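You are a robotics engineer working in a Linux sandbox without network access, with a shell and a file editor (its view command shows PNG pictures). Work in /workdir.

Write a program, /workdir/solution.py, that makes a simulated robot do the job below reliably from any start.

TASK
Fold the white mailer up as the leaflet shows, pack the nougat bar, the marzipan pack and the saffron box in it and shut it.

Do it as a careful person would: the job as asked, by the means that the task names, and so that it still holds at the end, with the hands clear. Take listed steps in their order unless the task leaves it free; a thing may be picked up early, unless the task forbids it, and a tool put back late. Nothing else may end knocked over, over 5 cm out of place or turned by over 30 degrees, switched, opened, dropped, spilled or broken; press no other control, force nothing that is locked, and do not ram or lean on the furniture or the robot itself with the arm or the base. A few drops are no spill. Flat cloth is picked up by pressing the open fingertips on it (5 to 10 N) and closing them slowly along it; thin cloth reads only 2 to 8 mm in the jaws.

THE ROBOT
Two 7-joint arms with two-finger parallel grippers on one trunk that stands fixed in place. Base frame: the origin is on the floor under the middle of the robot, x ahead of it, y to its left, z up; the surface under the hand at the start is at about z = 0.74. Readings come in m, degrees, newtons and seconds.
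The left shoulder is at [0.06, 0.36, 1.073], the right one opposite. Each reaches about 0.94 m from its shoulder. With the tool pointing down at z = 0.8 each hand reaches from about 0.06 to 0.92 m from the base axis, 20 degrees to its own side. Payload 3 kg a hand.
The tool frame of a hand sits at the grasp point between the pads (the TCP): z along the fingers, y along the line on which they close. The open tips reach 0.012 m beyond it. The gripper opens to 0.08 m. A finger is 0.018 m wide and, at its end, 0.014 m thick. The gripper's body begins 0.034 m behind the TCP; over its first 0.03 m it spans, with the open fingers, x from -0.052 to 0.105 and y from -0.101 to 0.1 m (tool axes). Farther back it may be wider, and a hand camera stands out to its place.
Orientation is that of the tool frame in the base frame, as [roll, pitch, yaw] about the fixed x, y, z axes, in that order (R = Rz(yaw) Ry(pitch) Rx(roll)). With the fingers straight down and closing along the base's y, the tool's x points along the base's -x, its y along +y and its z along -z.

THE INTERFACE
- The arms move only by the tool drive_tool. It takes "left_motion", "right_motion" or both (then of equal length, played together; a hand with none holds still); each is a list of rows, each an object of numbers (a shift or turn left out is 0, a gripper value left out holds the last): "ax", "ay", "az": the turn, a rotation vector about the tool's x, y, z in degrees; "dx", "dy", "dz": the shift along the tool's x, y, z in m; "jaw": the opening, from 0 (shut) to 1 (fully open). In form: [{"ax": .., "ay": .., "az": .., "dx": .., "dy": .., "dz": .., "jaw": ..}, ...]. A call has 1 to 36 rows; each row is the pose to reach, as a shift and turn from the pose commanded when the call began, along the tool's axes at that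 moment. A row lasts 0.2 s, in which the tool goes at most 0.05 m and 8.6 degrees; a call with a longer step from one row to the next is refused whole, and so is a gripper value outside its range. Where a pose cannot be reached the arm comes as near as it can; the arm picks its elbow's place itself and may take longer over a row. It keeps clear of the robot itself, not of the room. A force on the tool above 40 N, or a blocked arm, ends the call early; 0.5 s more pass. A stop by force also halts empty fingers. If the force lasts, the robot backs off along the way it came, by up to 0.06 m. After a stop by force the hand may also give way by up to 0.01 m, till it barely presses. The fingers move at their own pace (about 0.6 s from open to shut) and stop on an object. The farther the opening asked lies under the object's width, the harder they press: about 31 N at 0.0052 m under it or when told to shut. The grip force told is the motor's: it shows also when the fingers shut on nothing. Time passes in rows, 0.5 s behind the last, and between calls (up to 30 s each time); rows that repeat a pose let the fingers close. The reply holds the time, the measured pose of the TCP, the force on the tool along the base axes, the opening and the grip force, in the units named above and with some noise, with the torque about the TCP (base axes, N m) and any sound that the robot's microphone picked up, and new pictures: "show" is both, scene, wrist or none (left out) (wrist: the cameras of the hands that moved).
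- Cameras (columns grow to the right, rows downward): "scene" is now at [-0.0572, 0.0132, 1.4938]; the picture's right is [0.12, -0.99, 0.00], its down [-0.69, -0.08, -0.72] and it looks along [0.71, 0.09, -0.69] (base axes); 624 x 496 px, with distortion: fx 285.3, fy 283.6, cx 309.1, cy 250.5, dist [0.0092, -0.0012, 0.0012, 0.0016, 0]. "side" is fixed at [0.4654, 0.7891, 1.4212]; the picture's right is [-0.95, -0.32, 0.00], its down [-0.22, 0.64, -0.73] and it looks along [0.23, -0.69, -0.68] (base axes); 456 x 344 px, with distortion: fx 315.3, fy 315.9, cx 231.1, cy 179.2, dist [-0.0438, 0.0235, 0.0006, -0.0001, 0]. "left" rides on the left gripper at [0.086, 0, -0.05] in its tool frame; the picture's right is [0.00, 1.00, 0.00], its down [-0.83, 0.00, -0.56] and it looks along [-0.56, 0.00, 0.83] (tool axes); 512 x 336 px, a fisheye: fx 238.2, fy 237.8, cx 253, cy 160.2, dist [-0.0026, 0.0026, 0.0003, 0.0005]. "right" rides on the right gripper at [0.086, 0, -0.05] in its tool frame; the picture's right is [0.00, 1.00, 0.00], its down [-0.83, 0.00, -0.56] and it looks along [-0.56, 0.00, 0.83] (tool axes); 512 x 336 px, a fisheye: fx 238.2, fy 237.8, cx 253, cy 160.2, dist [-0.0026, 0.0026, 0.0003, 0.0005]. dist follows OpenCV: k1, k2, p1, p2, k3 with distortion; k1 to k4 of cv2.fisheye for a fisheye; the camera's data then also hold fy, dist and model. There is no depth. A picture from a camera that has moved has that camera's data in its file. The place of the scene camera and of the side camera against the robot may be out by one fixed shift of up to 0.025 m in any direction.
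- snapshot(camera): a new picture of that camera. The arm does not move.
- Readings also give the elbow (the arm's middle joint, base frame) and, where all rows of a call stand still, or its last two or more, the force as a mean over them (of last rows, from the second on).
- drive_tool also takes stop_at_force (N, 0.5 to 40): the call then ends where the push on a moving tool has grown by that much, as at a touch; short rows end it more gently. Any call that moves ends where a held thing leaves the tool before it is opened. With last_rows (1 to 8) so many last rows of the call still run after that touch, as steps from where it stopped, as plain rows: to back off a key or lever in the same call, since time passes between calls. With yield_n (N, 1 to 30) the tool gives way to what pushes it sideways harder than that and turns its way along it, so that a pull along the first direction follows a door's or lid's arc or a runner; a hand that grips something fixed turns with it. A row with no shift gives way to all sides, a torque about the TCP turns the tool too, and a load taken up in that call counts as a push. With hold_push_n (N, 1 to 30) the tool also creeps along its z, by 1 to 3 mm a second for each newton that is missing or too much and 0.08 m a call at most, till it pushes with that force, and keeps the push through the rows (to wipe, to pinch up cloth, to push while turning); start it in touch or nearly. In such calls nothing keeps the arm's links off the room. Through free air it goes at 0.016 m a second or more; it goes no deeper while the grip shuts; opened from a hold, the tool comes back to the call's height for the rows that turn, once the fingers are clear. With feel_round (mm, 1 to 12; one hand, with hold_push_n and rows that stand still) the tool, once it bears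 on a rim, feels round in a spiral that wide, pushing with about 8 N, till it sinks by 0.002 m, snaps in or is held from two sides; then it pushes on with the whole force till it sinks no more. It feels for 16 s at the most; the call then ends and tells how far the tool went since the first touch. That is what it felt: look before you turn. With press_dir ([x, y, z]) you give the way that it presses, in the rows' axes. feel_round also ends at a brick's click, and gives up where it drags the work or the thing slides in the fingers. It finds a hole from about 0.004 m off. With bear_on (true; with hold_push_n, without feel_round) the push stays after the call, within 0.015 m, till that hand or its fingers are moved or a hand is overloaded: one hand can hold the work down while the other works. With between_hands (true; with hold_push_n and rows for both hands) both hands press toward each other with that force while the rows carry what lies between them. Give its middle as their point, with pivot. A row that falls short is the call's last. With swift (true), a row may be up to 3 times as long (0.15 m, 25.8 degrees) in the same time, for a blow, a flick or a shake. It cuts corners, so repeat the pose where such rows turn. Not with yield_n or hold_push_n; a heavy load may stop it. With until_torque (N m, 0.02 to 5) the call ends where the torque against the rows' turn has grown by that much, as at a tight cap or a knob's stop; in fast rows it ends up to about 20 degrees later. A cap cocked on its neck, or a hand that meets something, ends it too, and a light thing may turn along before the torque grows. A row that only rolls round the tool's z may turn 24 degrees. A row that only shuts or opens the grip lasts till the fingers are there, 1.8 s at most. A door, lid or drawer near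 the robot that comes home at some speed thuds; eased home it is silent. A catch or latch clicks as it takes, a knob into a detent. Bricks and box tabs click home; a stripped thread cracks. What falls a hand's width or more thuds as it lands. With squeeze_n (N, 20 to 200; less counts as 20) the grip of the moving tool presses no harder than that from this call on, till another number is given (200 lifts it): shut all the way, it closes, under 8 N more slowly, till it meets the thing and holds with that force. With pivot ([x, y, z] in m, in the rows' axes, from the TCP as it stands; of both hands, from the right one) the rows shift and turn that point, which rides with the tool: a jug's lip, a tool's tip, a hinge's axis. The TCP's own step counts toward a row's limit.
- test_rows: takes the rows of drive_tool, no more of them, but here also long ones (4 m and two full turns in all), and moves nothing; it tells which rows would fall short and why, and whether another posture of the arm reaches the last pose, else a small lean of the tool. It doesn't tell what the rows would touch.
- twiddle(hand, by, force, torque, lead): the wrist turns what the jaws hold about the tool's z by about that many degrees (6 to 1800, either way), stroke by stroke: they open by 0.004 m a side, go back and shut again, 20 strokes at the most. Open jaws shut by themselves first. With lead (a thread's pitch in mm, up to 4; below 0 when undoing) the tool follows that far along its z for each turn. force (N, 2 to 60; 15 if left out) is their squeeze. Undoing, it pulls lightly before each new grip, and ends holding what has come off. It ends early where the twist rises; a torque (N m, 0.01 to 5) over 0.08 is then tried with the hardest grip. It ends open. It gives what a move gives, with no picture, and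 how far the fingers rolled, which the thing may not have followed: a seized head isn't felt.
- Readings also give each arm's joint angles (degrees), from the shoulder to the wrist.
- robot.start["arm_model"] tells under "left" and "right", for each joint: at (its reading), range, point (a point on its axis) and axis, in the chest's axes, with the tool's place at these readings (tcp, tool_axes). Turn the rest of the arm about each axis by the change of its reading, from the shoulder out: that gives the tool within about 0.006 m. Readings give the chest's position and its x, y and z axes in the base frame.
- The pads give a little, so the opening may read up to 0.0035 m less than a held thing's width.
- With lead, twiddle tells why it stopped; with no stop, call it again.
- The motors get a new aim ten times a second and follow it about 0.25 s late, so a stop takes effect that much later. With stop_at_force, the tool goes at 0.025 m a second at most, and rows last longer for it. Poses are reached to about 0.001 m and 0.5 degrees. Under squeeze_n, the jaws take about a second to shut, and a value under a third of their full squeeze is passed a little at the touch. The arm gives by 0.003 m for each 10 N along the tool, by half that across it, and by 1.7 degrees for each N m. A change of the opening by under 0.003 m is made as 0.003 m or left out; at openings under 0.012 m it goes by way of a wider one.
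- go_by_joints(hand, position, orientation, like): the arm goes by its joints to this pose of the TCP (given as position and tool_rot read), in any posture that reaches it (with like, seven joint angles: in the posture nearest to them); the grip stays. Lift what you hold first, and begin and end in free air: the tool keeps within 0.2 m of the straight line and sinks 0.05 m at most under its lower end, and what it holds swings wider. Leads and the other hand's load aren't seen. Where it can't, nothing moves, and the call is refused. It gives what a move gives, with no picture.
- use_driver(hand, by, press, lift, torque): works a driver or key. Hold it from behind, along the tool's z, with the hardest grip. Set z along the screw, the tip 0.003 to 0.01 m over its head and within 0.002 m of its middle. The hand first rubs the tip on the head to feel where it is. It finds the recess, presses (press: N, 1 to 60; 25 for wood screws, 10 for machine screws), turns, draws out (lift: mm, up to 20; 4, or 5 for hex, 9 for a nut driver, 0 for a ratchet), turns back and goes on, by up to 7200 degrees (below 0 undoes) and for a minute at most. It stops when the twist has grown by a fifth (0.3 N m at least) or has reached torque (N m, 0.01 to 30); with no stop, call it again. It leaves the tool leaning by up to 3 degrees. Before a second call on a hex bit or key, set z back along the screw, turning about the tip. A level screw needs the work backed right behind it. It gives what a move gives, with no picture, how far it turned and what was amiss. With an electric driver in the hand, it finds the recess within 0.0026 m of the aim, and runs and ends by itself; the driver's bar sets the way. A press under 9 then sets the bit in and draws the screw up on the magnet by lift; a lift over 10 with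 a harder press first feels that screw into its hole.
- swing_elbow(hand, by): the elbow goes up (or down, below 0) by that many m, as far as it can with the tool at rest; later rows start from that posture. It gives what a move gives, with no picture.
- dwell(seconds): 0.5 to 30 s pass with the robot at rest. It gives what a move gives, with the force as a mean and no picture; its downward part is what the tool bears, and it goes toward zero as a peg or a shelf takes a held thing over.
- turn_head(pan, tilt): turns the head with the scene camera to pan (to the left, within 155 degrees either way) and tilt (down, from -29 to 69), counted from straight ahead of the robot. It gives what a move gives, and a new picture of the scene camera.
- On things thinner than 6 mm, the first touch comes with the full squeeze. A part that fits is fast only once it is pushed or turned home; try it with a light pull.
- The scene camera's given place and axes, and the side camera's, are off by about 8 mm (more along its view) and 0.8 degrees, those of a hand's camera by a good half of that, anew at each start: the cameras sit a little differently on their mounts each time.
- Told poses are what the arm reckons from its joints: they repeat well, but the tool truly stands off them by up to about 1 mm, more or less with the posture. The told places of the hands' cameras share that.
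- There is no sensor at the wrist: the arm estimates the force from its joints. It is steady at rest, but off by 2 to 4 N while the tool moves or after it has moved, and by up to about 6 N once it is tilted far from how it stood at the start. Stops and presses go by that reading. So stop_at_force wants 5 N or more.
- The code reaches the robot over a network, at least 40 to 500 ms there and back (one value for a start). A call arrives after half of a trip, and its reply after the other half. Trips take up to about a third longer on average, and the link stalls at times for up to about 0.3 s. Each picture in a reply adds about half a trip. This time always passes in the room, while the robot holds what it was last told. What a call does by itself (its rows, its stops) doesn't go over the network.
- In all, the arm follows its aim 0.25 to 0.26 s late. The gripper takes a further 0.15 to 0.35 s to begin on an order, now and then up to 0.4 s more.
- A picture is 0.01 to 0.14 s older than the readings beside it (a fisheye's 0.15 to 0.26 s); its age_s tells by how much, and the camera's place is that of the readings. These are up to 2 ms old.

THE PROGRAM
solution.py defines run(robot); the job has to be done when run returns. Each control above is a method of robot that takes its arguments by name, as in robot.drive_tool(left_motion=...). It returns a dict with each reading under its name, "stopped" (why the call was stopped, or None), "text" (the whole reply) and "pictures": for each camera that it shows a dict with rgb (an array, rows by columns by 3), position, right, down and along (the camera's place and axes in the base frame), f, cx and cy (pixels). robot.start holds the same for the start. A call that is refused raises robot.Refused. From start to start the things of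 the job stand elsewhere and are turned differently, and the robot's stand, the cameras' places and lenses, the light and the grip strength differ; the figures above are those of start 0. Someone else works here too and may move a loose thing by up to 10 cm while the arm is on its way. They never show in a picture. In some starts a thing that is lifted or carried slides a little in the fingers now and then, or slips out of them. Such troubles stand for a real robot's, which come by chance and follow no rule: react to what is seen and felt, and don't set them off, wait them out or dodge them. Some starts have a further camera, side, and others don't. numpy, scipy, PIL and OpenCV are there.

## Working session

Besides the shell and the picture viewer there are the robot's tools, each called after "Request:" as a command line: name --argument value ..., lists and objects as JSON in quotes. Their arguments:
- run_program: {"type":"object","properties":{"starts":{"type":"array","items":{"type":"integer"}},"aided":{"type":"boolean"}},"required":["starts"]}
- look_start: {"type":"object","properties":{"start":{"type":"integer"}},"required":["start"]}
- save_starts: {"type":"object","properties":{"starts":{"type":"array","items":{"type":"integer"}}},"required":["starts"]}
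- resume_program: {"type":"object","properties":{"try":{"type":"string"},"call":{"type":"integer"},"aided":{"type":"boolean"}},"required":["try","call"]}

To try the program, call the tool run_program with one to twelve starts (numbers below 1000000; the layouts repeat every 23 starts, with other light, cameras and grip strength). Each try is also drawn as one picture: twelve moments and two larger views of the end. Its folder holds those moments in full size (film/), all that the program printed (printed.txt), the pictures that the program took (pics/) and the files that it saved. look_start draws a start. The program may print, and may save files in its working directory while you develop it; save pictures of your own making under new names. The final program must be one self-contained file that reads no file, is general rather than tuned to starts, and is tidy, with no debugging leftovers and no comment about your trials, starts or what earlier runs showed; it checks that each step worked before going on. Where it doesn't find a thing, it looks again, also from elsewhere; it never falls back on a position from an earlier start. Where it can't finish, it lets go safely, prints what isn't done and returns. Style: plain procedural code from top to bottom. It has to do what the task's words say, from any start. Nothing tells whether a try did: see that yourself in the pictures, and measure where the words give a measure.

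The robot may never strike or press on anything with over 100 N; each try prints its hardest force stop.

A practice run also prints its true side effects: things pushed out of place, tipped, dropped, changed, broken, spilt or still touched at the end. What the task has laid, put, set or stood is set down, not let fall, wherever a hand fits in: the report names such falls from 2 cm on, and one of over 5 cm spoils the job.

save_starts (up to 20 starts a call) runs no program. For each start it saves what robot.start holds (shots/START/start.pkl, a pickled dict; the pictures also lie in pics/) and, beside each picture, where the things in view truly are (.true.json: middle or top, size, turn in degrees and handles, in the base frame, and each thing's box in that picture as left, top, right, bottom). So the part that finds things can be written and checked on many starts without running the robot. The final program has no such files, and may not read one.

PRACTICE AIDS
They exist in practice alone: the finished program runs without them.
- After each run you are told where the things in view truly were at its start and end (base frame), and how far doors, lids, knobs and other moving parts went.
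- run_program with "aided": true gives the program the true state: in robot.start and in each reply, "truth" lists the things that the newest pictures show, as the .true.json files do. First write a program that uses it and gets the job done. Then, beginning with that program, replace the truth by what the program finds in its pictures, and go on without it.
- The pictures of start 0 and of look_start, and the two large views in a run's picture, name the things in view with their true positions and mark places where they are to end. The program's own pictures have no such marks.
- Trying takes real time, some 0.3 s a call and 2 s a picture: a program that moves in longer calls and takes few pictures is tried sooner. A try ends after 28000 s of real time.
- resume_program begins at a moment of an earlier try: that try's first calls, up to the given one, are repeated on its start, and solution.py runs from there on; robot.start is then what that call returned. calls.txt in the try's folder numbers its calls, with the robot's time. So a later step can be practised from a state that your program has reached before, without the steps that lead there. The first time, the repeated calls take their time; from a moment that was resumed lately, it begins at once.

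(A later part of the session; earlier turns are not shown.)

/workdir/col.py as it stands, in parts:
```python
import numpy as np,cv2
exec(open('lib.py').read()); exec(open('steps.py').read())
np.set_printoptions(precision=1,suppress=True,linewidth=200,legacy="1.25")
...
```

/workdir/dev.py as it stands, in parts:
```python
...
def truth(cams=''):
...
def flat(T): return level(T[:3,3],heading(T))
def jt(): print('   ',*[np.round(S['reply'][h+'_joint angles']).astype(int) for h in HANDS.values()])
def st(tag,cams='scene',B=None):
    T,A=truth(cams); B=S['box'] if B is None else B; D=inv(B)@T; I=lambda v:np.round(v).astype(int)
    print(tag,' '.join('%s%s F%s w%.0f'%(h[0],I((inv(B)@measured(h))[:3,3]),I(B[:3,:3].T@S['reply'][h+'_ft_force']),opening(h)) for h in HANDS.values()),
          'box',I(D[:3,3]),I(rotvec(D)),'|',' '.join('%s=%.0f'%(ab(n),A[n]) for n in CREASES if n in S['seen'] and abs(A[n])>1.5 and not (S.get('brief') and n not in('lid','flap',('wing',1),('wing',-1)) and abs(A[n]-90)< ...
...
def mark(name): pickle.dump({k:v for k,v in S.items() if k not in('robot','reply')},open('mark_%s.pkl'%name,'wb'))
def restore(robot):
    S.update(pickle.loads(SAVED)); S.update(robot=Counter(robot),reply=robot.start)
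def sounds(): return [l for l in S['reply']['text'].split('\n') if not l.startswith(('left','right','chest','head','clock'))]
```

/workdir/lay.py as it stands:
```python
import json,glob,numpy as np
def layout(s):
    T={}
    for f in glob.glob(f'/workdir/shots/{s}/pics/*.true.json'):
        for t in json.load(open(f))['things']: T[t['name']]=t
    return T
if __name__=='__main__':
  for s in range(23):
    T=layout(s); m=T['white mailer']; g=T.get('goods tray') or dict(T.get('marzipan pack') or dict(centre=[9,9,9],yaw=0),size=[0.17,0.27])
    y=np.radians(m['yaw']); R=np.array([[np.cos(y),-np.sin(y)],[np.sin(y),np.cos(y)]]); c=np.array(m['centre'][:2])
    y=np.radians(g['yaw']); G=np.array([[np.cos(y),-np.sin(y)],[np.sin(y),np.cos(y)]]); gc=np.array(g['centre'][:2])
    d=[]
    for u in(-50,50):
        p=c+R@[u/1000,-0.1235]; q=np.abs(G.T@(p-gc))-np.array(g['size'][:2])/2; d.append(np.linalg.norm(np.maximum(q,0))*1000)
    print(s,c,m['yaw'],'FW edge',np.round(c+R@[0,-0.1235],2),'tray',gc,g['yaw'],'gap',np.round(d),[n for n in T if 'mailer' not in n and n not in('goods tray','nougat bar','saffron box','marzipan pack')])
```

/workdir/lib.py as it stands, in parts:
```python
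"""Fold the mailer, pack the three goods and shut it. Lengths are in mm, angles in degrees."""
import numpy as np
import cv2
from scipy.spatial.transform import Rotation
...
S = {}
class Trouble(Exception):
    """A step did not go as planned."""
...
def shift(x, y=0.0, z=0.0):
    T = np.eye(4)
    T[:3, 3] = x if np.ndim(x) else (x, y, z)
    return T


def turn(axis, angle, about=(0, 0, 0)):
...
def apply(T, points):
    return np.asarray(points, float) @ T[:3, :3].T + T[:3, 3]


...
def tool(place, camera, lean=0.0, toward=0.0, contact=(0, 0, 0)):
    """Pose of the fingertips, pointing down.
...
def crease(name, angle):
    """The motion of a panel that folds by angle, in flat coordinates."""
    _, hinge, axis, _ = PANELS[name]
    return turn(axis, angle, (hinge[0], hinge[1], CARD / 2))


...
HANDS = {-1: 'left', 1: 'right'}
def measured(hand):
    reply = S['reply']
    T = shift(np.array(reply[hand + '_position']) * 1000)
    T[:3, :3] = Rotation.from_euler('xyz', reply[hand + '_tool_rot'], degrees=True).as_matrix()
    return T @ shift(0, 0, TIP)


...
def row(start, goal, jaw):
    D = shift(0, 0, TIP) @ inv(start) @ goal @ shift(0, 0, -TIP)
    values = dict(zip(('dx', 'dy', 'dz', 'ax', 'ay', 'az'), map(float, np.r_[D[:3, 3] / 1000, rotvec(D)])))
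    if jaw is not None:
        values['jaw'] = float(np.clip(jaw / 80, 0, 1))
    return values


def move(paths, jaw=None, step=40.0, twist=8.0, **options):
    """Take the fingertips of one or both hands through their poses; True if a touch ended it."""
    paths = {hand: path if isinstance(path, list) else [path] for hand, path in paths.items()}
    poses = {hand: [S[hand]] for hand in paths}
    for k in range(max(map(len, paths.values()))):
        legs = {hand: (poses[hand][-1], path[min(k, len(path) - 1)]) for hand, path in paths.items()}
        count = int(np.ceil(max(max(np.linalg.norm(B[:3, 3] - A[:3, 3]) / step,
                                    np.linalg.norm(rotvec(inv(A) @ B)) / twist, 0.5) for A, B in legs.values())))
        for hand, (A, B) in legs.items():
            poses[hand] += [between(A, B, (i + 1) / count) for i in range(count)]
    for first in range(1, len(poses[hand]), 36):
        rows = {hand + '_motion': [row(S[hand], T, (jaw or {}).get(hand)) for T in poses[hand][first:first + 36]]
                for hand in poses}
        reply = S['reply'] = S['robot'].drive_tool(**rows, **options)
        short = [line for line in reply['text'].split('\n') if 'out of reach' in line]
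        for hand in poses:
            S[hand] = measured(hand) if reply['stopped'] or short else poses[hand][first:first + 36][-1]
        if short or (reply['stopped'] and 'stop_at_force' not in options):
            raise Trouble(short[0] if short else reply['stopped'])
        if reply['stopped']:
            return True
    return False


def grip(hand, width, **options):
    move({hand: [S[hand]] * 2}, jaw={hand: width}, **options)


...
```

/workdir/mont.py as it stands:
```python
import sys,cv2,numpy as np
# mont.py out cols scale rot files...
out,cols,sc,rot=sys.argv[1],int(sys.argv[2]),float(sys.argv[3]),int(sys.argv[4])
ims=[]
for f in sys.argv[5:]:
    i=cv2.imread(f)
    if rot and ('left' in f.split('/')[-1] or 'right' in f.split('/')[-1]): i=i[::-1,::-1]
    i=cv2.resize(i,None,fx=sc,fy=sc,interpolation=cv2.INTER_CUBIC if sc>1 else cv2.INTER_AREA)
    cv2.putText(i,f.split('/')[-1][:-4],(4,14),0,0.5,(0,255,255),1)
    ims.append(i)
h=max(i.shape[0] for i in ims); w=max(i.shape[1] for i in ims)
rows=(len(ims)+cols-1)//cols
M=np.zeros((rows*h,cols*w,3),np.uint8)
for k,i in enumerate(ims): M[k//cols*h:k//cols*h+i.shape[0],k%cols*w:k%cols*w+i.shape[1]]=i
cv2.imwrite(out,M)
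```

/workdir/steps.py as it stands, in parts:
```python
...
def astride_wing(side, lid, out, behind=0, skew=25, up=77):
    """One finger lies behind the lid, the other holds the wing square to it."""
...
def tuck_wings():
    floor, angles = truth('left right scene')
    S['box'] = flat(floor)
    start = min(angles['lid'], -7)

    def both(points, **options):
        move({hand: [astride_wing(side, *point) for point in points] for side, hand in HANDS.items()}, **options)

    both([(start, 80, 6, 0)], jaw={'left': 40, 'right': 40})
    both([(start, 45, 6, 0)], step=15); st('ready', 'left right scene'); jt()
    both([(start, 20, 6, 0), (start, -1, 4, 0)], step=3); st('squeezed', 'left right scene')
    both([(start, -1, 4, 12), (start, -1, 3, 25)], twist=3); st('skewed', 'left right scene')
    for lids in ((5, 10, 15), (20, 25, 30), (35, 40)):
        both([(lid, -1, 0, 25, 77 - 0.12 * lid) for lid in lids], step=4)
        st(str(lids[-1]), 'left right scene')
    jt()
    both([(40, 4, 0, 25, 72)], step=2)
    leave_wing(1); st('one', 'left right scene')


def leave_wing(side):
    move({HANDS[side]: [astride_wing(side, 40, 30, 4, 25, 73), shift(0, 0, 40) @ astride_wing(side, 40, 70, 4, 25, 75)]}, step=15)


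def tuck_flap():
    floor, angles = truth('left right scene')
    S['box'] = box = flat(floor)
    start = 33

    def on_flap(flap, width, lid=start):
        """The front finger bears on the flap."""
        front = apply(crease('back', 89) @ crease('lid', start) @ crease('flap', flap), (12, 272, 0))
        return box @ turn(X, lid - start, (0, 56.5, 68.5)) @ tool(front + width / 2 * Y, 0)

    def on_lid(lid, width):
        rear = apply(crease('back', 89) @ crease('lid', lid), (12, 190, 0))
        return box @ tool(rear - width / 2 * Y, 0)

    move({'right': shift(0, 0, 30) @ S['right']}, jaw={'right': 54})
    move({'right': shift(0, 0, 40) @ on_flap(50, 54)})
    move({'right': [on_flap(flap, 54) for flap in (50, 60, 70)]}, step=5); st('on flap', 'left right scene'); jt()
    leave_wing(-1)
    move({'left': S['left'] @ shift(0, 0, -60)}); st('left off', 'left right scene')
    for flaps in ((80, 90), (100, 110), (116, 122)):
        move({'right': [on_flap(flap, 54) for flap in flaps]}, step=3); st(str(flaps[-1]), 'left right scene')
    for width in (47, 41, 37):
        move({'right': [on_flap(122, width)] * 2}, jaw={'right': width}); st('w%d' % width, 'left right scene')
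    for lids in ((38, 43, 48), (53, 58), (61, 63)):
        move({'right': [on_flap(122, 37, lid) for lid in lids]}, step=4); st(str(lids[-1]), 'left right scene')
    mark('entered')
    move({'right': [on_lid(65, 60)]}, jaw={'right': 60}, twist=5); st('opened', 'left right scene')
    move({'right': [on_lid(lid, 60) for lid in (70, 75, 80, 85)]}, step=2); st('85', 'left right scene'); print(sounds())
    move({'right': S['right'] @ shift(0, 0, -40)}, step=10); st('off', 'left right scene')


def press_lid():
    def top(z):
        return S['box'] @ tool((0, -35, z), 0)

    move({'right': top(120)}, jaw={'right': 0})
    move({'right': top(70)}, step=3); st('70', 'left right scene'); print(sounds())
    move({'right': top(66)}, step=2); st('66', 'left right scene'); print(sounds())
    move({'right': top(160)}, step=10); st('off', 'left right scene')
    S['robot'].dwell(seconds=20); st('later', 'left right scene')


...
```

```bash
cd /workdir && python3 - <<'E'
s=open('steps.py').read()
s=s.replace("for lids in ((5, 10, 15), (20, 25, 30), (35, 40)):","for lids in ((5, 10, 15), (20, 25, 30), (35, 40, 45, 50)):")
s=s.replace("both([(40, 4, 0, 25, 72)], step=2)","both([(50, 4, 0, 25, 71)], step=2)")
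s=s.replace("astride_wing(side, 40, 30, 4, 25, 73), shift(0, 0, 40) @ astride_wing(side, 40, 70, 4, 25, 75)","astride_wing(side, 50, 30, 4, 25, 73), shift(0, 0, 40) @ astride_wing(side, 50, 70, 4, 25, 75)")
a=s.index("def tuck_flap"); b=s.index("def press_lid")
s=s[:a]+'''def tuck_flap():
    floor, angles = truth('left right scene')
    S['box'] = box = flat(floor)
    start = 46

    def on_flap(flap, lid=start):
        """The front finger bears on the flap."""
        front = apply(crease('back', 89) @ crease('lid', start) @ crease('flap', flap), (12, 271, 0))
        return box @ turn(X, lid - start, (0, 56.5, 68.5)) @ tool(front, 0, 15, 270, (0, 23, 0))

    def on_lid(lid, width):
        rear = apply(crease('back', 89) @ crease('lid', lid), (12, 195, 0))
        return box @ tool(rear - width / 2 * Y, 0)

    move({'right': shift(0, 0, 30) @ S['right']}, jaw={'right': 46})
    move({'right': shift(0, 0, 40) @ on_flap(75)})
    move({'right': [on_flap(flap) for flap in (75, 85, 95)]}, step=5); st('on flap', 'left right scene'); jt()
    leave_wing(-1)
    move({'left': S['left'] @ shift(0, 0, -60)}); st('left off', 'left right scene')
    for flaps in ((102, 109), (114, 119)):
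        move({'right': [on_flap(flap) for flap in flaps]}, step=3); st(str(flaps[-1]), 'left right scene')
    for lids in ((50, 55), (60, 64)):
        move({'right': [on_flap(119, lid) for lid in lids]}, step=4); st(str(lids[-1]), 'left right scene')
    mark('entered')
    move({'right': [on_lid(66, 60)]}, jaw={'right': 60}, twist=5); st('opened', 'left right scene')
    move({'right': [on_lid(lid, 60) for lid in (70, 75, 80, 85)]}, step=2); st('85', 'left right scene'); print(sounds())
    move({'right': S['right'] @ shift(0, 0, -40)}, step=10); st('off', 'left right scene')


'''+s[b:]
open('steps.py','w').write(s)
E
cat > t.py <<'E'
def run(robot):
    restore(robot); S['brief']=1
    tuck_wings(); mark('tucked')
    tuck_flap()
    press_lid()
E
./mk t.py 078 crushed
```

```text
078_start2 call 391
```

Request:
resume_program --try "078_start2" --call 391 --aided true

```text
start 2: the program ran to its end; ended at 551 s after 92 calls; force stops 0; side effects: none; picture: runs/079_start2/film.png
truly, at the start (base frame, m): white mailer middle [0.589, 0.194, 0.741], turned -89.0 degrees; nougat bar middle [0.673, -0.262, 0.754], turned -85.0 degrees; white mailer inside top [0.593, 0.194, 0.743], turned -89.0 degrees; marzipan pack middle [0.588, -0.269, 0.755], turned -85.0 degrees; saffron box middle [0.503, -0.277, 0.754], turned -85.0 degrees; goods tray middle [0.588, -0.269, 0.746], turned -85.0 degrees; white mailer front wall middle [0.5, 0.192, 0.741], turned to 0.0 degrees (shut 90.0, open 0.0); white mailer right outer wall middle [0.592, 0.062, 0.741], turned to -0.0 degrees (shut 90.0, open 0.0); white mailer right front ear middle [0.503, 0.072, 0.741], turned to -0.0 degrees (shut 90.0, open 0.0); white mailer back wall middle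 [0.68, 0.196, 0.741], turned to -0.0 degrees (shut 90.0, open 0.0); white mailer right wall top middle [0.593, 0.026, 0.741], turned to 0.0 degrees (shut 90.0, open 0.0); white mailer right back ear middle [0.681, 0.076, 0.741], turned to 0.0 degrees (shut 90.0, open 0.0); white mailer left outer wall middle [0.587, 0.326, 0.741], turned to -0.0 degrees (shut 90.0, open 0.0); white mailer left front ear middle [0.498, 0.313, 0.741], turned to -0.0 degrees (shut 90.0, open 0.0); white mailer right inner wall middle [0.594, -0.011, 0.741], turned to 0.0 degrees (shut 90.0, open 0.0); white mailer left back ear middle [0.676, 0.316, 0.741], turned to 0.0 degrees (shut 90.0, open 0.0)
truly, at the end (base frame, m): white mailer middle [0.586, 0.105, 0.741], turned -91.0 degrees; nougat bar middle [0.59, 0.106, 0.769], turned -91.0 degrees; marzipan pack middle [0.587, 0.133, 0.752], turned 178.0 degrees; saffron box middle [0.587, 0.078, 0.751], turned 180.0 degrees; white mailer tuck flap middle [0.523, 0.106, 0.848], turned to 65.6 degrees (shut 90.0, open 0.0); white mailer lid middle [0.594, 0.104, 0.837], turned to 57.6 degrees (shut 90.0, open 0.0); white mailer right lid wing middle [0.58, 0.017, 0.816], turned to 88.4 degrees (shut 90.0, open 0.0); white mailer front wall middle [0.53, 0.106, 0.775], turned to 91.0 degrees (shut 90.0, open 0.0); white mailer left lid wing middle [0.583, 0.192, 0.816], turned to 88.4 degrees (shut 90.0, open 0.0); white mailer right wall top middle [0.585, 0.009, 0.808], turned to 90.8 degrees (shut 90.0, open 0.0); white mailer left wall top middle [0.588, 0.2, 0.808], turned to 91.0 degrees (shut 90.0, open 0.0); white mailer right inner wall middle [0.585, 0.013, 0.775], turned to 88.6 degrees (shut 90.0, open 0.0); white mailer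 back wall middle [0.642, 0.104, 0.775], turned to 91.1 degrees (shut 90.0, open 0.0); white mailer right outer wall middle [0.584, 0.006, 0.775], turned to 89.6 degrees (shut 90.0, open 0.0); white mailer left outer wall middle [0.588, 0.203, 0.775], turned to 89.6 degrees (shut 90.0, open 0.0); goods tray middle [0.588, -0.269, 0.746], turned -85.0 degrees
truly, parts that move: white mailer front wall turns from 90 (shut) to 0 (open) degrees: 0 at the start, 0 to 91.2 on the way, 91 at the end; white mailer right outer wall turns from 90 (shut) to 0 (open) degrees: -0 at the start, -0 to 89.6 on the way, 89.6 at the end; white mailer right front ear turns from 90 (shut) to 0 (open) degrees: -0 at the start, -0 to 89.5 on the way, 89.5 at the end; white mailer back wall turns from 90 (shut) to 0 (open) degrees: -0 at the start, -0 to 91.1 on the way, 91.1 at the end; white mailer right wall top turns from 90 (shut) to 0 (open) degrees: 0 at the start, 0 to 90.8 on the way, 90.8 at the end; white mailer right back ear turns from 90 (shut) to 0 (open) degrees: 0 at the start, 0 to 89.5 on the way, 89.5 at the end; white mailer left outer wall turns from 90 (shut) to 0 (open) degrees: -0 at the start, -0 to 89.6 on the way, 89.6 at the end; white mailer left front ear turns from 90 (shut) to 0 (open) degrees: -0 at the start, -0 to 89.5 on the way, 89.5 at the end
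1  0 -1] w40 r[140  55 140] F[ 0  0 -1] w40 box [0 0 0] [0 0 0] | TF=83 lW=49 rW=47
    [  40   40  -49  110   78   87 -132] [  37   33  -21  108   78   62 -118]
squeezed l[-93  54 141] F[-5  1 -2] w40 r[ 94  53 140] F[ 2 -1 -2] w40 box [0 0 0] [0 0 0] | L=-2 TF=83 lW=93 rW=92
skewed l[-84  56 141] F[-1 -1 -2] w40 r[ 86  55 139] F[ 3  0 -2] w40 box [0 0 0] [0 0 0] | L=-2 TF=83 lW=92 rW=91
15 l[-85  28 129] F[-2  0  2] w40 r[ 85  27 127] F[ 2  1 -2] w40 box [ 0 -1  0] [0 0 0] | L=13 TF=83 lW=92 rW=92
30 l[-84  15 115] F[-4  1 -2] w40 r[ 85  14 114] F[ 0  1 -1] w40 box [ 0 -1  0] [ 0  0 -1] | L=26 TF=83 lW=92 rW=92
50 l[-85   7  96] F[-3  0  4] w40 r[85  6 95] F[ 1  0 -1] w40 box [ 0 -2  0] [ 0  0 -1] | L=43 TF=83 lW=92 rW=92
    [  50   36  -46  122   81   71 -173] [  43   33  -16  113   82   47 -158]
one l[-89   7  96] F[ 0  0 -1] w40 r[156   6 140] F[-1  0 -1] w40 box [ 0 -3  0] [ 0  0 -1] | L=42 TF=83 lW=88 rW=88
on flap l[-89   9  96] F[ 1  0 -2] w40 r[ 12 -24 124] F[0 0 2] w46 box [0 0 0] [0 0 0] | L=43 TF=98 lW=88 rW=88
    [  50   36  -46  122   80   71 -174] [ 83  39 -41 110  24  32 -57]
left off l[-196   10  184] F[-1  1 -2] w40 r[ 12 -24 123] F[2 0 1] w46 box [0 0 0] [0 0 0] | L=43 TF=98 lW=88 rW=88
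109 l[-197   10  184] F[-1  1 -2] w40 r[ 13 -16 118] F[ 0 -1  1] w46 box [0 1 0] [0 0 0] | L=43 TF=110 lW=88 rW=88
119 l[-197   10  184] F[-1  1 -2] w40 r[ 12 -10 116] F[-1 -2  1] w46 box [0 2 0] [0 0 0] | L=43 TF=118 lW=88 rW=88
55 l[-197   10  184] F[-1  1 -1] w40 r[ 12 -16 105] F[-1  1  1] w46 box [0 2 0] [0 0 0] | L=49 TF=117 lW=88 rW=88
64 l[-197   10  184] F[-2  1 -1] w40 r[ 12 -21  94] F[-1  0  2] w46 box [0 2 0] [0 0 0] | L=58 TF=118 lW=88 rW=88
opened l[-197   10  184] F[-2  1  0] w40 r[ 13 -36 100] F[0 1 1] w60 box [ 0 -4  0] [0 0 0] | L=62 TF=83 lW=88 rW=88
85 l[-197   10  184] F[-2  1  0] w40 r[ 12 -43  78] F[2 0 4] w59 box [ 0 -4  0] [0 0 0] | L=81 TF=74 lW=89 rW=89
[]
off l[-197   10  184] F[-2 -1  0] w40 r[ 12 -44 117] F[ 0  0 -1] w60 box [ 0 -4  0] [0 0 0] | L=53 TF=74 lW=88 rW=88
70 l[-197   10  184] F[-1 -1 -1] w40 r[  0 -36  75] F[ 4 -5 12] w0 box [-5 13  0] [0 0 1] | L=86 TF=52 lW=89 rW=89
[]
66 l[-196    9  184] F[-2 -1 -1] w40 r[  0 -36  74] F[ 6 -7 18] w0 box [-5 12  0] [0 0 1] | L=87 TF=45 lW=89 rW=89
[]
off l[-196   10  184] F[ 0 -1  0] w40 r[  1 -35 160] F[1 0 0] w0 box [-5 13  0] [0 0 1] | L=58 TF=66 lW=88 rW=88
later l[-196   10  184] F[ 0 -1  0] w40 r[  1 -35 160] F[1 0 0] w0 box [-5 13  0] [0 0 1] | L=58 TF=66 lW=88 rW=88
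```

```bash
cd /workdir && python3 - <<'E'
s=open('steps.py').read()
s=s.replace("crease('back', 89) @ crease('lid', start) @ crease('flap', flap), (12, 271, 0))","crease('back', 90) @ crease('lid', start) @ crease('flap', flap), (12, 268, 0))")
s=s.replace("tool(front, 0, 15, 270, (0, 23, 0))","tool(front, 0, 5, 270, (0, 21, 0))")
s=s.replace("@ S['right']}, jaw={'right': 46})","@ S['right']}, jaw={'right': 42})")
s=s.replace("for lids in ((50, 55), (60, 64)):","for lids in ((50, 55), (60, 64, 67)):")
s=s.replace("apply(crease('back', 89) @ crease('lid', lid), (12, 195, 0))","apply(crease('back', 90) @ crease('lid', lid), (12, 192, 0))")
s=s.replace("[on_lid(66, 60)]","[on_lid(69, 60)]").replace("for lid in (70, 75, 80, 85)]}, step=2)","for lid in (75, 80, 85)]}, step=2)")
open('steps.py','w').write(s)
E
./mk t.py 079 tucked; cat > t.py <<'E'
def run(robot):
    restore(robot); S['brief']=1
    tuck_flap()
    press_lid()
E
./mk t.py 079 tucked; tail -5 runs/079_start2/calls.txt; head -5 runs/079_start2/calls.txt
```

```text
079_start2 call 424
079_start2 call 424
479 530.6 s snapshot
480 551.2 s dwell
481 551.2 s snapshot
482 551.3 s snapshot
483 551.4 s snapshot
1 3.3 s drive_tool
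2 6.6 s drive_tool
3 6.7 s snapshot
4 8.1 s drive_tool
5 9.2 s drive_tool
```

Request:
resume_program --try "079_start2" --call 424 --aided true

```text
start 2: the program crashed; ended at 505 s after 10 calls; force stops 0; side effects: parcel lid is still touched; parcel flap is still touched; picture: runs/080_start2/film.png
truly, at the start (base frame, m): white mailer middle [0.589, 0.194, 0.741], turned -89.0 degrees; nougat bar middle [0.673, -0.262, 0.754], turned -85.0 degrees; white mailer inside top [0.593, 0.194, 0.743], turned -89.0 degrees; marzipan pack middle [0.588, -0.269, 0.755], turned -85.0 degrees; saffron box middle [0.503, -0.277, 0.754], turned -85.0 degrees; goods tray middle [0.588, -0.269, 0.746], turned -85.0 degrees; white mailer front wall middle [0.5, 0.192, 0.741], turned to 0.0 degrees (shut 90.0, open 0.0); white mailer right outer wall middle [0.592, 0.062, 0.741], turned to -0.0 degrees (shut 90.0, open 0.0); white mailer right front ear middle [0.503, 0.072, 0.741], turned to -0.0 degrees (shut 90.0, open 0.0); white mailer back wall middle [0.68, 0.196, 0.741], turned to -0.0 degrees (shut 90.0, open 0.0); white mailer right wall top middle [0.593, 0.026, 0.741], turned to 0.0 degrees (shut 90.0, open 0.0); white mailer right back ear middle [0.681, 0.076, 0.741], turned to 0.0 degrees (shut 90.0, open 0.0); white mailer left outer wall middle [0.587, 0.326, 0.741], turned to -0.0 degrees (shut 90.0, open 0.0); white mailer left front ear middle [0.498, 0.313, 0.741], turned to -0.0 degrees (shut 90.0, open 0.0); white mailer right inner wall middle [0.594, -0.011, 0.741], turned to 0.0 degrees (shut 90.0, open 0.0); white mailer left back ear middle [0.676, 0.316, 0.741], turned to 0.0 degrees (shut 90.0, open 0.0)
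truly, at the end (base frame, m): white mailer middle [0.573, 0.1, 0.741], turned -92.0 degrees; nougat bar middle [0.58, 0.1, 0.769], turned -92.0 degrees; white mailer inside top [0.577, 0.1, 0.743], turned -92.0 degrees; marzipan pack middle [0.577, 0.128, 0.752], turned 178.0 degrees; saffron box middle [0.575, 0.074, 0.751], turned 179.0 degrees; white mailer left lid wing middle [0.573, 0.187, 0.826], turned to 88.2 degrees (shut 90.0, open 0.0); white mailer tuck flap middle [0.527, 0.101, 0.856], turned to 93.7 degrees (shut 90.0, open 0.0); white mailer left wall top middle [0.576, 0.195, 0.808], turned to 91.0 degrees (shut 90.0, open 0.0); white mailer lid middle [0.587, 0.099, 0.844], turned to 48.1 degrees (shut 90.0, open 0.0); white mailer left outer wall middle [0.576, 0.198, 0.775], turned to 89.6 degrees (shut 90.0, open 0.0); white mailer left inner wall middle [0.576, 0.191, 0.775], turned to 88.4 degrees (shut 90.0, open 0.0); white mailer right lid wing middle [0.568, 0.012, 0.826], turned to 88.2 degrees (shut 90.0, open 0.0); white mailer front wall middle [0.517, 0.101, 0.775], turned to 89.5 degrees (shut 90.0, open 0.0); white mailer right wall top middle [0.571, 0.004, 0.808], turned to 90.8 degrees (shut 90.0, open 0.0); white mailer back wall middle [0.629, 0.098, 0.775], turned to 91.1 degrees (shut 90.0, open 0.0); white mailer right outer wall middle [0.571, 0.001, 0.775], turned to 89.6 degrees (shut 90.0, open 0.0)
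truly, parts that move: white mailer front wall turns from 90 (shut) to 0 (open) degrees: 0 at the start, 0 to 89.5 on the way, 89.5 at the end; white mailer right outer wall turns from 90 (shut) to 0 (open) degrees: -0 at the start, -0 to 89.6 on the way, 89.6 at the end; white mailer right front ear turns from 90 (shut) to 0 (open) degrees: -0 at the start, -0 to -0 on the way, -0 at the end; white mailer back wall turns from 90 (shut) to 0 (open) degrees: -0 at the start, -0 to 91.1 on the way, 91.1 at the end; white mailer right wall top turns from 90 (shut) to 0 (open) degrees: 0 at the start, 0 to 90.8 on the way, 90.8 at the end; white mailer right back ear turns from 90 (shut) to 0 (open) degrees: 0 at the start, 0 to 0 on the way, 0 at the end; white mailer left outer wall turns from 90 (shut) to 0 (open) degrees: -0 at the start, -0 to 89.6 on the way, 89.6 at the end; white mailer left front ear turns from 90 (shut) to 0 (open) degrees: -0 at the start, -0 to -0 on the way, -0 at the end
on flap l[-89   9  96] F[-1  0  0] w40 r[ 13 -25 120] F[0 0 0] w43 box [0 0 0] [0 0 0] | L=48 TF=93 lW=88 rW=88
    [  50   36  -46  122   80   71 -174] [ 76  39 -36 104  27  43 -62]
Traceback (most recent call last):
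  File "solution.py", line 690, in run
    tuck_flap()
    ~~~~~~~~~^^
  File "solution.py", line 645, in tuck_flap
    leave_wing(-1)
    ~~~~~~~~~~^^^^
  File "solution.py", line 625, in leave_wing
    move({HANDS[side]: [astride_wing(side, 50, 30, 4, 25, 73), shift(0, 0, 40) @ astride_wing(side, 50, 70, 4, 25, 75)]}, step=15)
    ~~~~^^^^^^^^^^^^^^^^^^^^^^^^^^^^^^^^^^^^^^^^^^^^^^^^^^^^^^^^^^^^^^^^^^^^^^^^^^^^^^^^^^^^^^^^^^^^^^^^^^^^^^^^^^^^^^^^^^^^^^^^^^
  File "solution.py", line 164, in move
    raise Trouble(short[0] if short else reply['stopped'])
<run_path>.Trouble: stopped in row 1 (right hand): the held thing left the tool; the commanded pose is now the measured one
```

```bash
cd /workdir && python3 - <<'E'
s=open('lib.py').read()
a=s.index("    for first in range(1, len(poses[hand]), 36):"); b=s.index("def grip(")
s=s[:a]+'''    done = 1
    while done < len(poses[hand]):
        part = {hand: poses[hand][done:done + 36] for hand in poses}
        rows = {hand + '_motion': [row(S[hand], T, (jaw or {}).get(hand)) for T in part[hand]] for hand in part}
        reply = S['reply'] = S['robot'].drive_tool(**rows, **options)
        stop = reply['stopped'] or ''
        short = [line for line in reply['text'].split('\\n') if 'out of reach' in line]
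        for name in HANDS.values():
            if name + ' hand' in stop or (name in part and (stop or short)):
                S[name] = measured(name)
            elif name in part:
                S[name] = part[name][-1]
        if 'left the tool' in stop and not watch:
            done += int(re.search(r'row (\\d+)', stop)[1]) - 1
        elif short or (stop and 'stop_at_force' not in options):
            raise Trouble(short[0] if short else stop)
        elif stop:
            return True
        else:
            done += 36
    return False


'''+s[b:]
s=s.replace("step=40.0, twist=8.0, **options):\n    \"\"\"Take","step=40.0, twist=8.0, watch=False, **options):\n    \"\"\"Take").replace("import numpy as np\n","import re\n\nimport numpy as np\n",1)
open('lib.py','w').write(s)
E
./mk t.py 079 tucked
```

```text
079_start2 call 424
```

Request:
resume_program --try "079_start2" --call 424 --aided true

```text
start 2: the program ran to its end; ended at 551 s after 59 calls; force stops 0; side effects: none; picture: runs/081_start2/film.png
truly, at the start (base frame, m): white mailer middle [0.589, 0.194, 0.741], turned -89.0 degrees; nougat bar middle [0.673, -0.262, 0.754], turned -85.0 degrees; white mailer inside top [0.593, 0.194, 0.743], turned -89.0 degrees; marzipan pack middle [0.588, -0.269, 0.755], turned -85.0 degrees; saffron box middle [0.503, -0.277, 0.754], turned -85.0 degrees; goods tray middle [0.588, -0.269, 0.746], turned -85.0 degrees; white mailer front wall middle [0.5, 0.192, 0.741], turned to 0.0 degrees (shut 90.0, open 0.0); white mailer right outer wall middle [0.592, 0.062, 0.741], turned to -0.0 degrees (shut 90.0, open 0.0); white mailer right front ear middle [0.503, 0.072, 0.741], turned to -0.0 degrees (shut 90.0, open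 0.0); white mailer back wall middle [0.68, 0.196, 0.741], turned to -0.0 degrees (shut 90.0, open 0.0); white mailer right wall top middle [0.593, 0.026, 0.741], turned to 0.0 degrees (shut 90.0, open 0.0); white mailer right back ear middle [0.681, 0.076, 0.741], turned to 0.0 degrees (shut 90.0, open 0.0); white mailer left outer wall middle [0.587, 0.326, 0.741], turned to -0.0 degrees (shut 90.0, open 0.0); white mailer left front ear middle [0.498, 0.313, 0.741], turned to -0.0 degrees (shut 90.0, open 0.0); white mailer right inner wall middle [0.594, -0.011, 0.741], turned to 0.0 degrees (shut 90.0, open 0.0); white mailer left back ear middle [0.676, 0.316, 0.741], turned to 0.0 degrees (shut 90.0, open 0.0)
truly, at the end (base frame, m): white mailer middle [0.575, 0.099, 0.741], turned -92.0 degrees; nougat bar middle [0.581, 0.1, 0.769], turned -92.0 degrees; marzipan pack middle [0.578, 0.127, 0.752], turned 178.0 degrees; saffron box middle [0.576, 0.073, 0.751], turned 179.0 degrees; white mailer lid middle [0.575, 0.099, 0.806], turned to 91.2 degrees (shut 90.0, open 0.0); white mailer front wall middle [0.518, 0.101, 0.775], turned to 89.3 degrees (shut 90.0, open 0.0); white mailer tuck flap middle [0.521, 0.101, 0.774], turned to 88.4 degrees (shut 90.0, open 0.0); white mailer left wall top middle [0.578, 0.194, 0.808], turned to 91.0 degrees (shut 90.0, open 0.0); white mailer right wall top middle [0.572, 0.004, 0.808], turned to 90.8 degrees (shut 90.0, open 0.0); white mailer left lid wing middle [0.579, 0.186, 0.782], turned to 89.1 degrees (shut 90.0, open 0.0); white mailer right lid wing middle [0.573, 0.012, 0.781], turned to 89.1 degrees (shut 90.0, open 0.0); white mailer back wall middle [0.631, 0.097, 0.775], turned to 91.1 degrees (shut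 90.0, open 0.0); white mailer left inner wall middle [0.578, 0.19, 0.775], turned to 88.4 degrees (shut 90.0, open 0.0); white mailer right inner wall middle [0.572, 0.008, 0.775], turned to 88.6 degrees (shut 90.0, open 0.0); white mailer left outer wall middle [0.578, 0.198, 0.775], turned to 89.6 degrees (shut 90.0, open 0.0); white mailer right outer wall middle [0.572, 0.001, 0.775], turned to 89.6 degrees (shut 90.0, open 0.0)
truly, parts that move: white mailer front wall turns from 90 (shut) to 0 (open) degrees: 0 at the start, 0 to 89.5 on the way, 89.3 at the end; white mailer right outer wall turns from 90 (shut) to 0 (open) degrees: -0 at the start, -0 to 89.6 on the way, 89.6 at the end; white mailer right front ear turns from 90 (shut) to 0 (open) degrees: -0 at the start, -0 to 89.5 on the way, 89.5 at the end; white mailer back wall turns from 90 (shut) to 0 (open) degrees: -0 at the start, -0 to 91.1 on the way, 91.1 at the end; white mailer right wall top turns from 90 (shut) to 0 (open) degrees: 0 at the start, 0 to 90.8 on the way, 90.8 at the end; white mailer right back ear turns from 90 (shut) to 0 (open) degrees: 0 at the start, 0 to 0 on the way, 0 at the end; white mailer left outer wall turns from 90 (shut) to 0 (open) degrees: -0 at the start, -0 to 89.6 on the way, 89.6 at the end; white mailer left front ear turns from 90 (shut) to 0 (open) degrees: -0 at the start, -0 to 89.5 on the way, 89.5 at the end
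on flap l[-89   9  96] F[ 0  0 -2] w40 r[ 12 -25 120] F[1 0 1] w42 box [0 0 0] [0 0 0] | L=48 TF=93 lW=88 rW=88
    [  50   36  -46  122   80   71 -174] [ 76  39 -36 104  26  43 -61]
left off l[-196    9  184] F[ 0  0 -2] w40 r[ 13 -25 120] F[ 1 -1  1] w42 box [0 0 0] [0 0 0] | L=48 TF=94 lW=88 rW=88
109 l[-196    9  184] F[ 0  0 -1] w40 r[ 12 -19 115] F[ 0 -2  1] w42 box [0 1 0] [0 0 0] | L=48 TF=108 lW=88 rW=88
119 l[-197    9  184] F[ 0  0 -1] w40 r[ 12 -12 114] F[-1 -2  2] w42 box [0 4 0] [0 0 0] | L=48 TF=114 lW=88 rW=88
55 l[-197    9  184] F[-1  1 -1] w40 r[ 13 -18 102] F[0 1 2] w42 box [0 4 0] [0 0 0] | L=56 TF=114 lW=88 rW=88
67 l[-197    9  184] F[-1  1  0] w40 r[ 12 -24  86] F[ 0 -1  1] w42 box [0 4 0] [0 0 0] | L=67 TF=113 lW=89 rW=89
opened l[-196    9  184] F[-1  1  0] w40 r[ 12 -37  95] F[1 0 2] w60 box [1 1 0] [0 0 0] | L=68 TF=105 lW=89 rW=89
85 l[-196    9  184] F[-1  1  0] w40 r[ 12 -42  76] F[1 0 3] w60 box [0 1 0] [0 0 0] | L=84 TF=96 lW=89 rW=89
[]
off l[-197    9  184] F[-1  1  0] w40 r[ 12 -42 115] F[ 0  0 -1] w60 box [0 1 0] [0 0 0] | L=84 TF=96 lW=89 rW=89
70 l[-197    9  184] F[-1  0 -1] w40 r[  0 -35  70] F[ 0 -2  2] w0 box [1 1 0] [0 0 0] | L=89 TF=91 lW=89 rW=89
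[]
66 l[-197    9  184] F[-1  0 -1] w40 r[  0 -35  67] F[ 0 -1  2] w0 box [1 1 0] [0 0 0] | L=91 TF=88 lW=89 rW=89
[]
off l[-197    9  184] F[-1  0  0] w40 r[  1 -36 159] F[ 1  0 -1] w0 box [1 1 0] [0 0 0] | L=91 TF=88 lW=89 rW=89
later l[-197    9  184] F[-1  0  0] w40 r[  1 -36 159] F[ 1  0 -1] w0 box [1 1 0] [0 0 0] | L=91 TF=88 lW=89 rW=89
```

```bash
cd /workdir
cp steps.py steps081.py; cp lib.py lib081.py; ls runs/081_start2/pics | tail -8; python3 mont.py m.png 3 1 0 $(ls runs/081_start2/pics/*.png | tail -3)
```

```text
537_scene.json
537_scene.png
539_left.json
539_left.png
540_right.json
540_right.png
541_scene.json
541_scene.png
```

View /workdir/m.png

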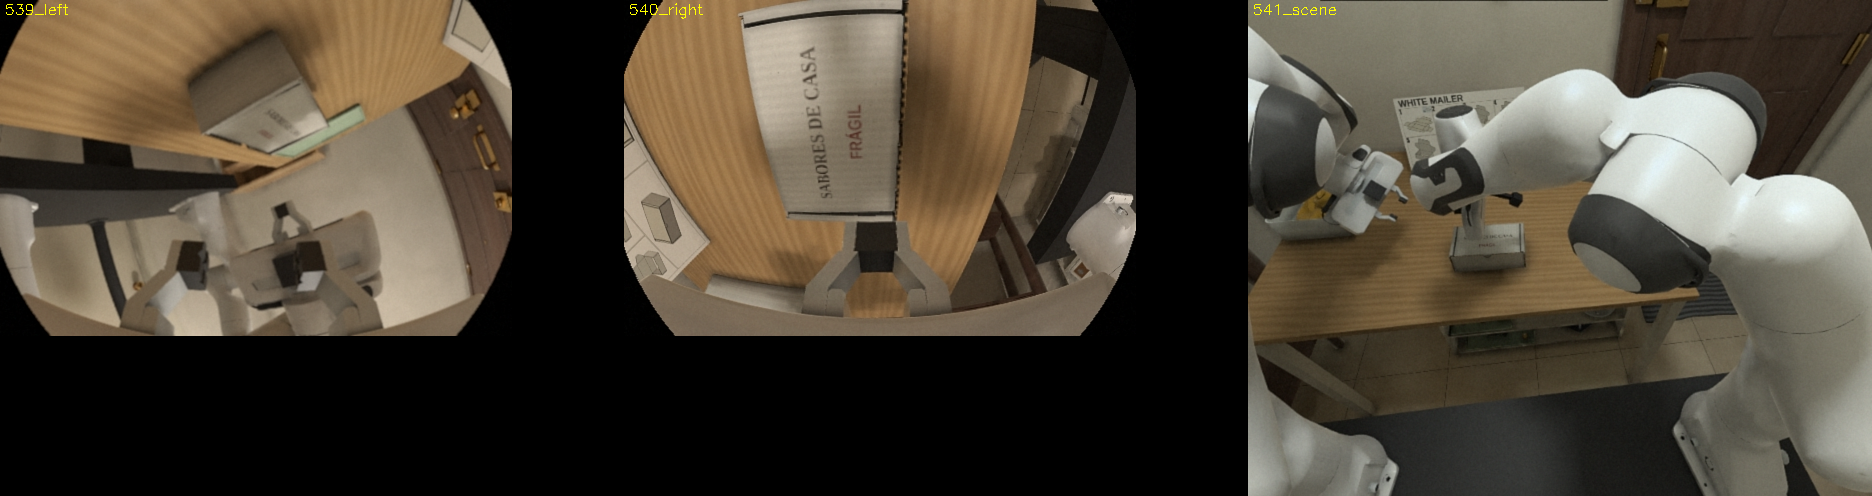

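```bash
cd /workdir && cat top.py mont.py; python3 lay.py; ls shots/2/pics; cat shots/2/pics/*scene.json | head -40
```

```text
from rect import *
ims=[]
for s in range(23):
    c=load(f'shots/{s}/pics/000_scene.png')
    us=np.arange(-0.9,0.7,0.005);vs=np.arange(1.25,0.15,-0.005)
    im=rectify(c,(0,0),-90,us,vs,0.74)[:,:,::-1].copy()
    for y in np.arange(-0.6,0.81,0.2):
        x=int(round((-y+0.9)/0.005));cv2.line(im,(x,0),(x,2000),(255,0,0) if abs(y)>.01 else (0,0,255),1)
    for v in np.arange(0.2,1.21,0.2):
        x=int(round((1.25-v)/0.005));cv2.line(im,(0,x),(2000,x),(255,0,0) if abs(v-.4)>.01 else (0,0,255),1)
    cv2.putText(im,str(s),(4,14),0,0.5,(0,255,255))
    ims.append(im)
ims.append(ims[0]*0)
cv2.imwrite('m.png',np.vstack([np.hstack(ims[i*4:i*4+4]) for i in range(6)]))
import sys,cv2,numpy as np
# mont.py out cols scale rot files...
out,cols,sc,rot=sys.argv[1],int(sys.argv[2]),float(sys.argv[3]),int(sys.argv[4])
ims=[]
for f in sys.argv[5:]:
    i=cv2.imread(f)
    if rot and ('left' in f.split('/')[-1] or 'right' in f.split('/')[-1]): i=i[::-1,::-1]
    i=cv2.resize(i,None,fx=sc,fy=sc,interpolation=cv2.INTER_CUBIC if sc>1 else cv2.INTER_AREA)
    cv2.putText(i,f.split('/')[-1][:-4],(4,14),0,0.5,(0,255,255),1)
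    ims.append(i)
h=max(i.shape[0] for i in ims); w=max(i.shape[1] for i in ims)
rows=(len(ims)+cols-1)//cols
M=np.zeros((rows*h,cols*w,3),np.uint8)
for k,i in enumerate(ims): M[k//cols*h:k//cols*h+i.shape[0],k%cols*w:k%cols*w+i.shape[1]]=i
cv2.imwrite(out,M)
0 [0.637 0.217] -9.0 FW edge [0.62 0.1 ] tray [ 0.63  -0.172] -27.0 gap [125. 113.] []
1 [0.532 0.142] -85.0 FW edge [0.41 0.13] tray [ 0.57  -0.229] -86.0 gap [336. 236.] []
2 [0.589 0.194] -89.0 FW edge [0.47 0.19] tray [ 0.588 -0.269] -85.0 gap [435. 335.] []
3 [0.572 0.283] -124.0 FW edge [0.47 0.35] tray [ 0.577 -0.092] 44.0 gap [333. 267.] []
4 [0.636 0.171] -25.0 FW edge [0.58 0.06] tray [ 0.57  -0.244] -105.0 gap [220. 203.] []
5 [0.532 0.056] -58.0 FW edge [ 0.43 -0.01] tray [ 0.666 -0.316] -122.0 gap [284. 187.] []
6 [0.555 0.249] -98.0 FW edge [0.43 0.27] tray [ 0.664 -0.198] -156.0 gap [426. 341.] []
7 [0.663 0.187] -13.0 FW edge [0.64 0.07] tray [ 0.68 -0.18] -98.0 gap [157. 149.] []
8 [0.541 0.176] 0.0 FW edge [0.54 0.05] tray [ 0.648 -0.098] 1.0 gap [72. 16.] []
9 [0.608 0.164] 40.0 FW edge [0.69 0.07] tray [ 0.601 -0.248] -153.0 gap [131. 220.] []
10 [0.677 0.221] -47.0 FW edge [0.59 0.14] tray [ 0.785 -0.16 ] -40.0 gap [307. 208.] []
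11 [ 0.582 -0.038] 39.0 FW edge [ 0.66 -0.13] tray [ 0.615 -0.331] 138.0 gap [21. 91.] []
12 [0.618 0.204] -2.0 FW edge [0.61 0.08] tray [ 0.588 -0.116] 110.0 gap [110.  72.] []
13 [0.683 0.226] 11.0 FW edge [0.71 0.1 ] tray [ 0.725 -0.231] -151.0 gap [184. 187.] []
14 [0.574 0.238] 25.0 FW edge [0.63 0.13] tray [ 0.466 -0.114] -10.0 gap [101. 174.] []
15 [0.531 0.216] -63.0 FW edge [0.42 0.16] tray [ 0.606 -0.126] -121.0 gap [232. 134.] []
16 [0.499 0.045] -124.0 FW edge [0.4  0.11] tray [ 0.554 -0.278] 59.0 gap [297. 237.] []
17 [0.501 0.309] -67.0 FW edge [0.39 0.26] tray [ 0.649 -0.14 ] -103.0 gap [374. 274.] []
18 [0.581 0.266] -57.0 FW edge [0.48 0.2 ] tray [ 0.593 -0.225] -78.0 gap [400. 307.] []
19 [0.616 0.035] 9.0 FW edge [ 0.64 -0.09] tray [ 0.699 -0.362] 9.0 gap [147. 147.] []
20 [0.598 0.124] -61.0 FW edge [0.49 0.06] tray [ 0.552 -0.336] -159.0 gap [310. 211.] []
21 [0.521 0.239] -86.0 FW edge [0.4  0.23] tray [ 0.476 -0.148] 49.0 gap [278. 178.] []
22 [0.562 0.257] -79.0 FW edge [0.44 0.23] tray [ 0.652 -0.106] -104.0 gap [295. 198.] []
000_left.json
000_left.png
000_left.true.json
000_right.json
000_right.png
000_right.true.json
000_scene.json
000_scene.png
000_scene.true.json
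000_side.json
000_side.png
000_side.true.json
{"position": [-0.0646, -0.0128, 1.4836], "right": [-0.128, -0.9918, 0.0], "down": [-0.7561, 0.0976, -0.6471], "along": [0.6418, -0.0828, -0.7624], "f": 324.9, "cx": 309.1, "cy": 250.5, "fy": 323.1, "dist": [0.0092, -0.0012, 0.0012, 0.0016, 0], "model": "radial", "age_s": 0.05}
```

```bash
cd /workdir && python3 top.py
```

```text
(no output)
```

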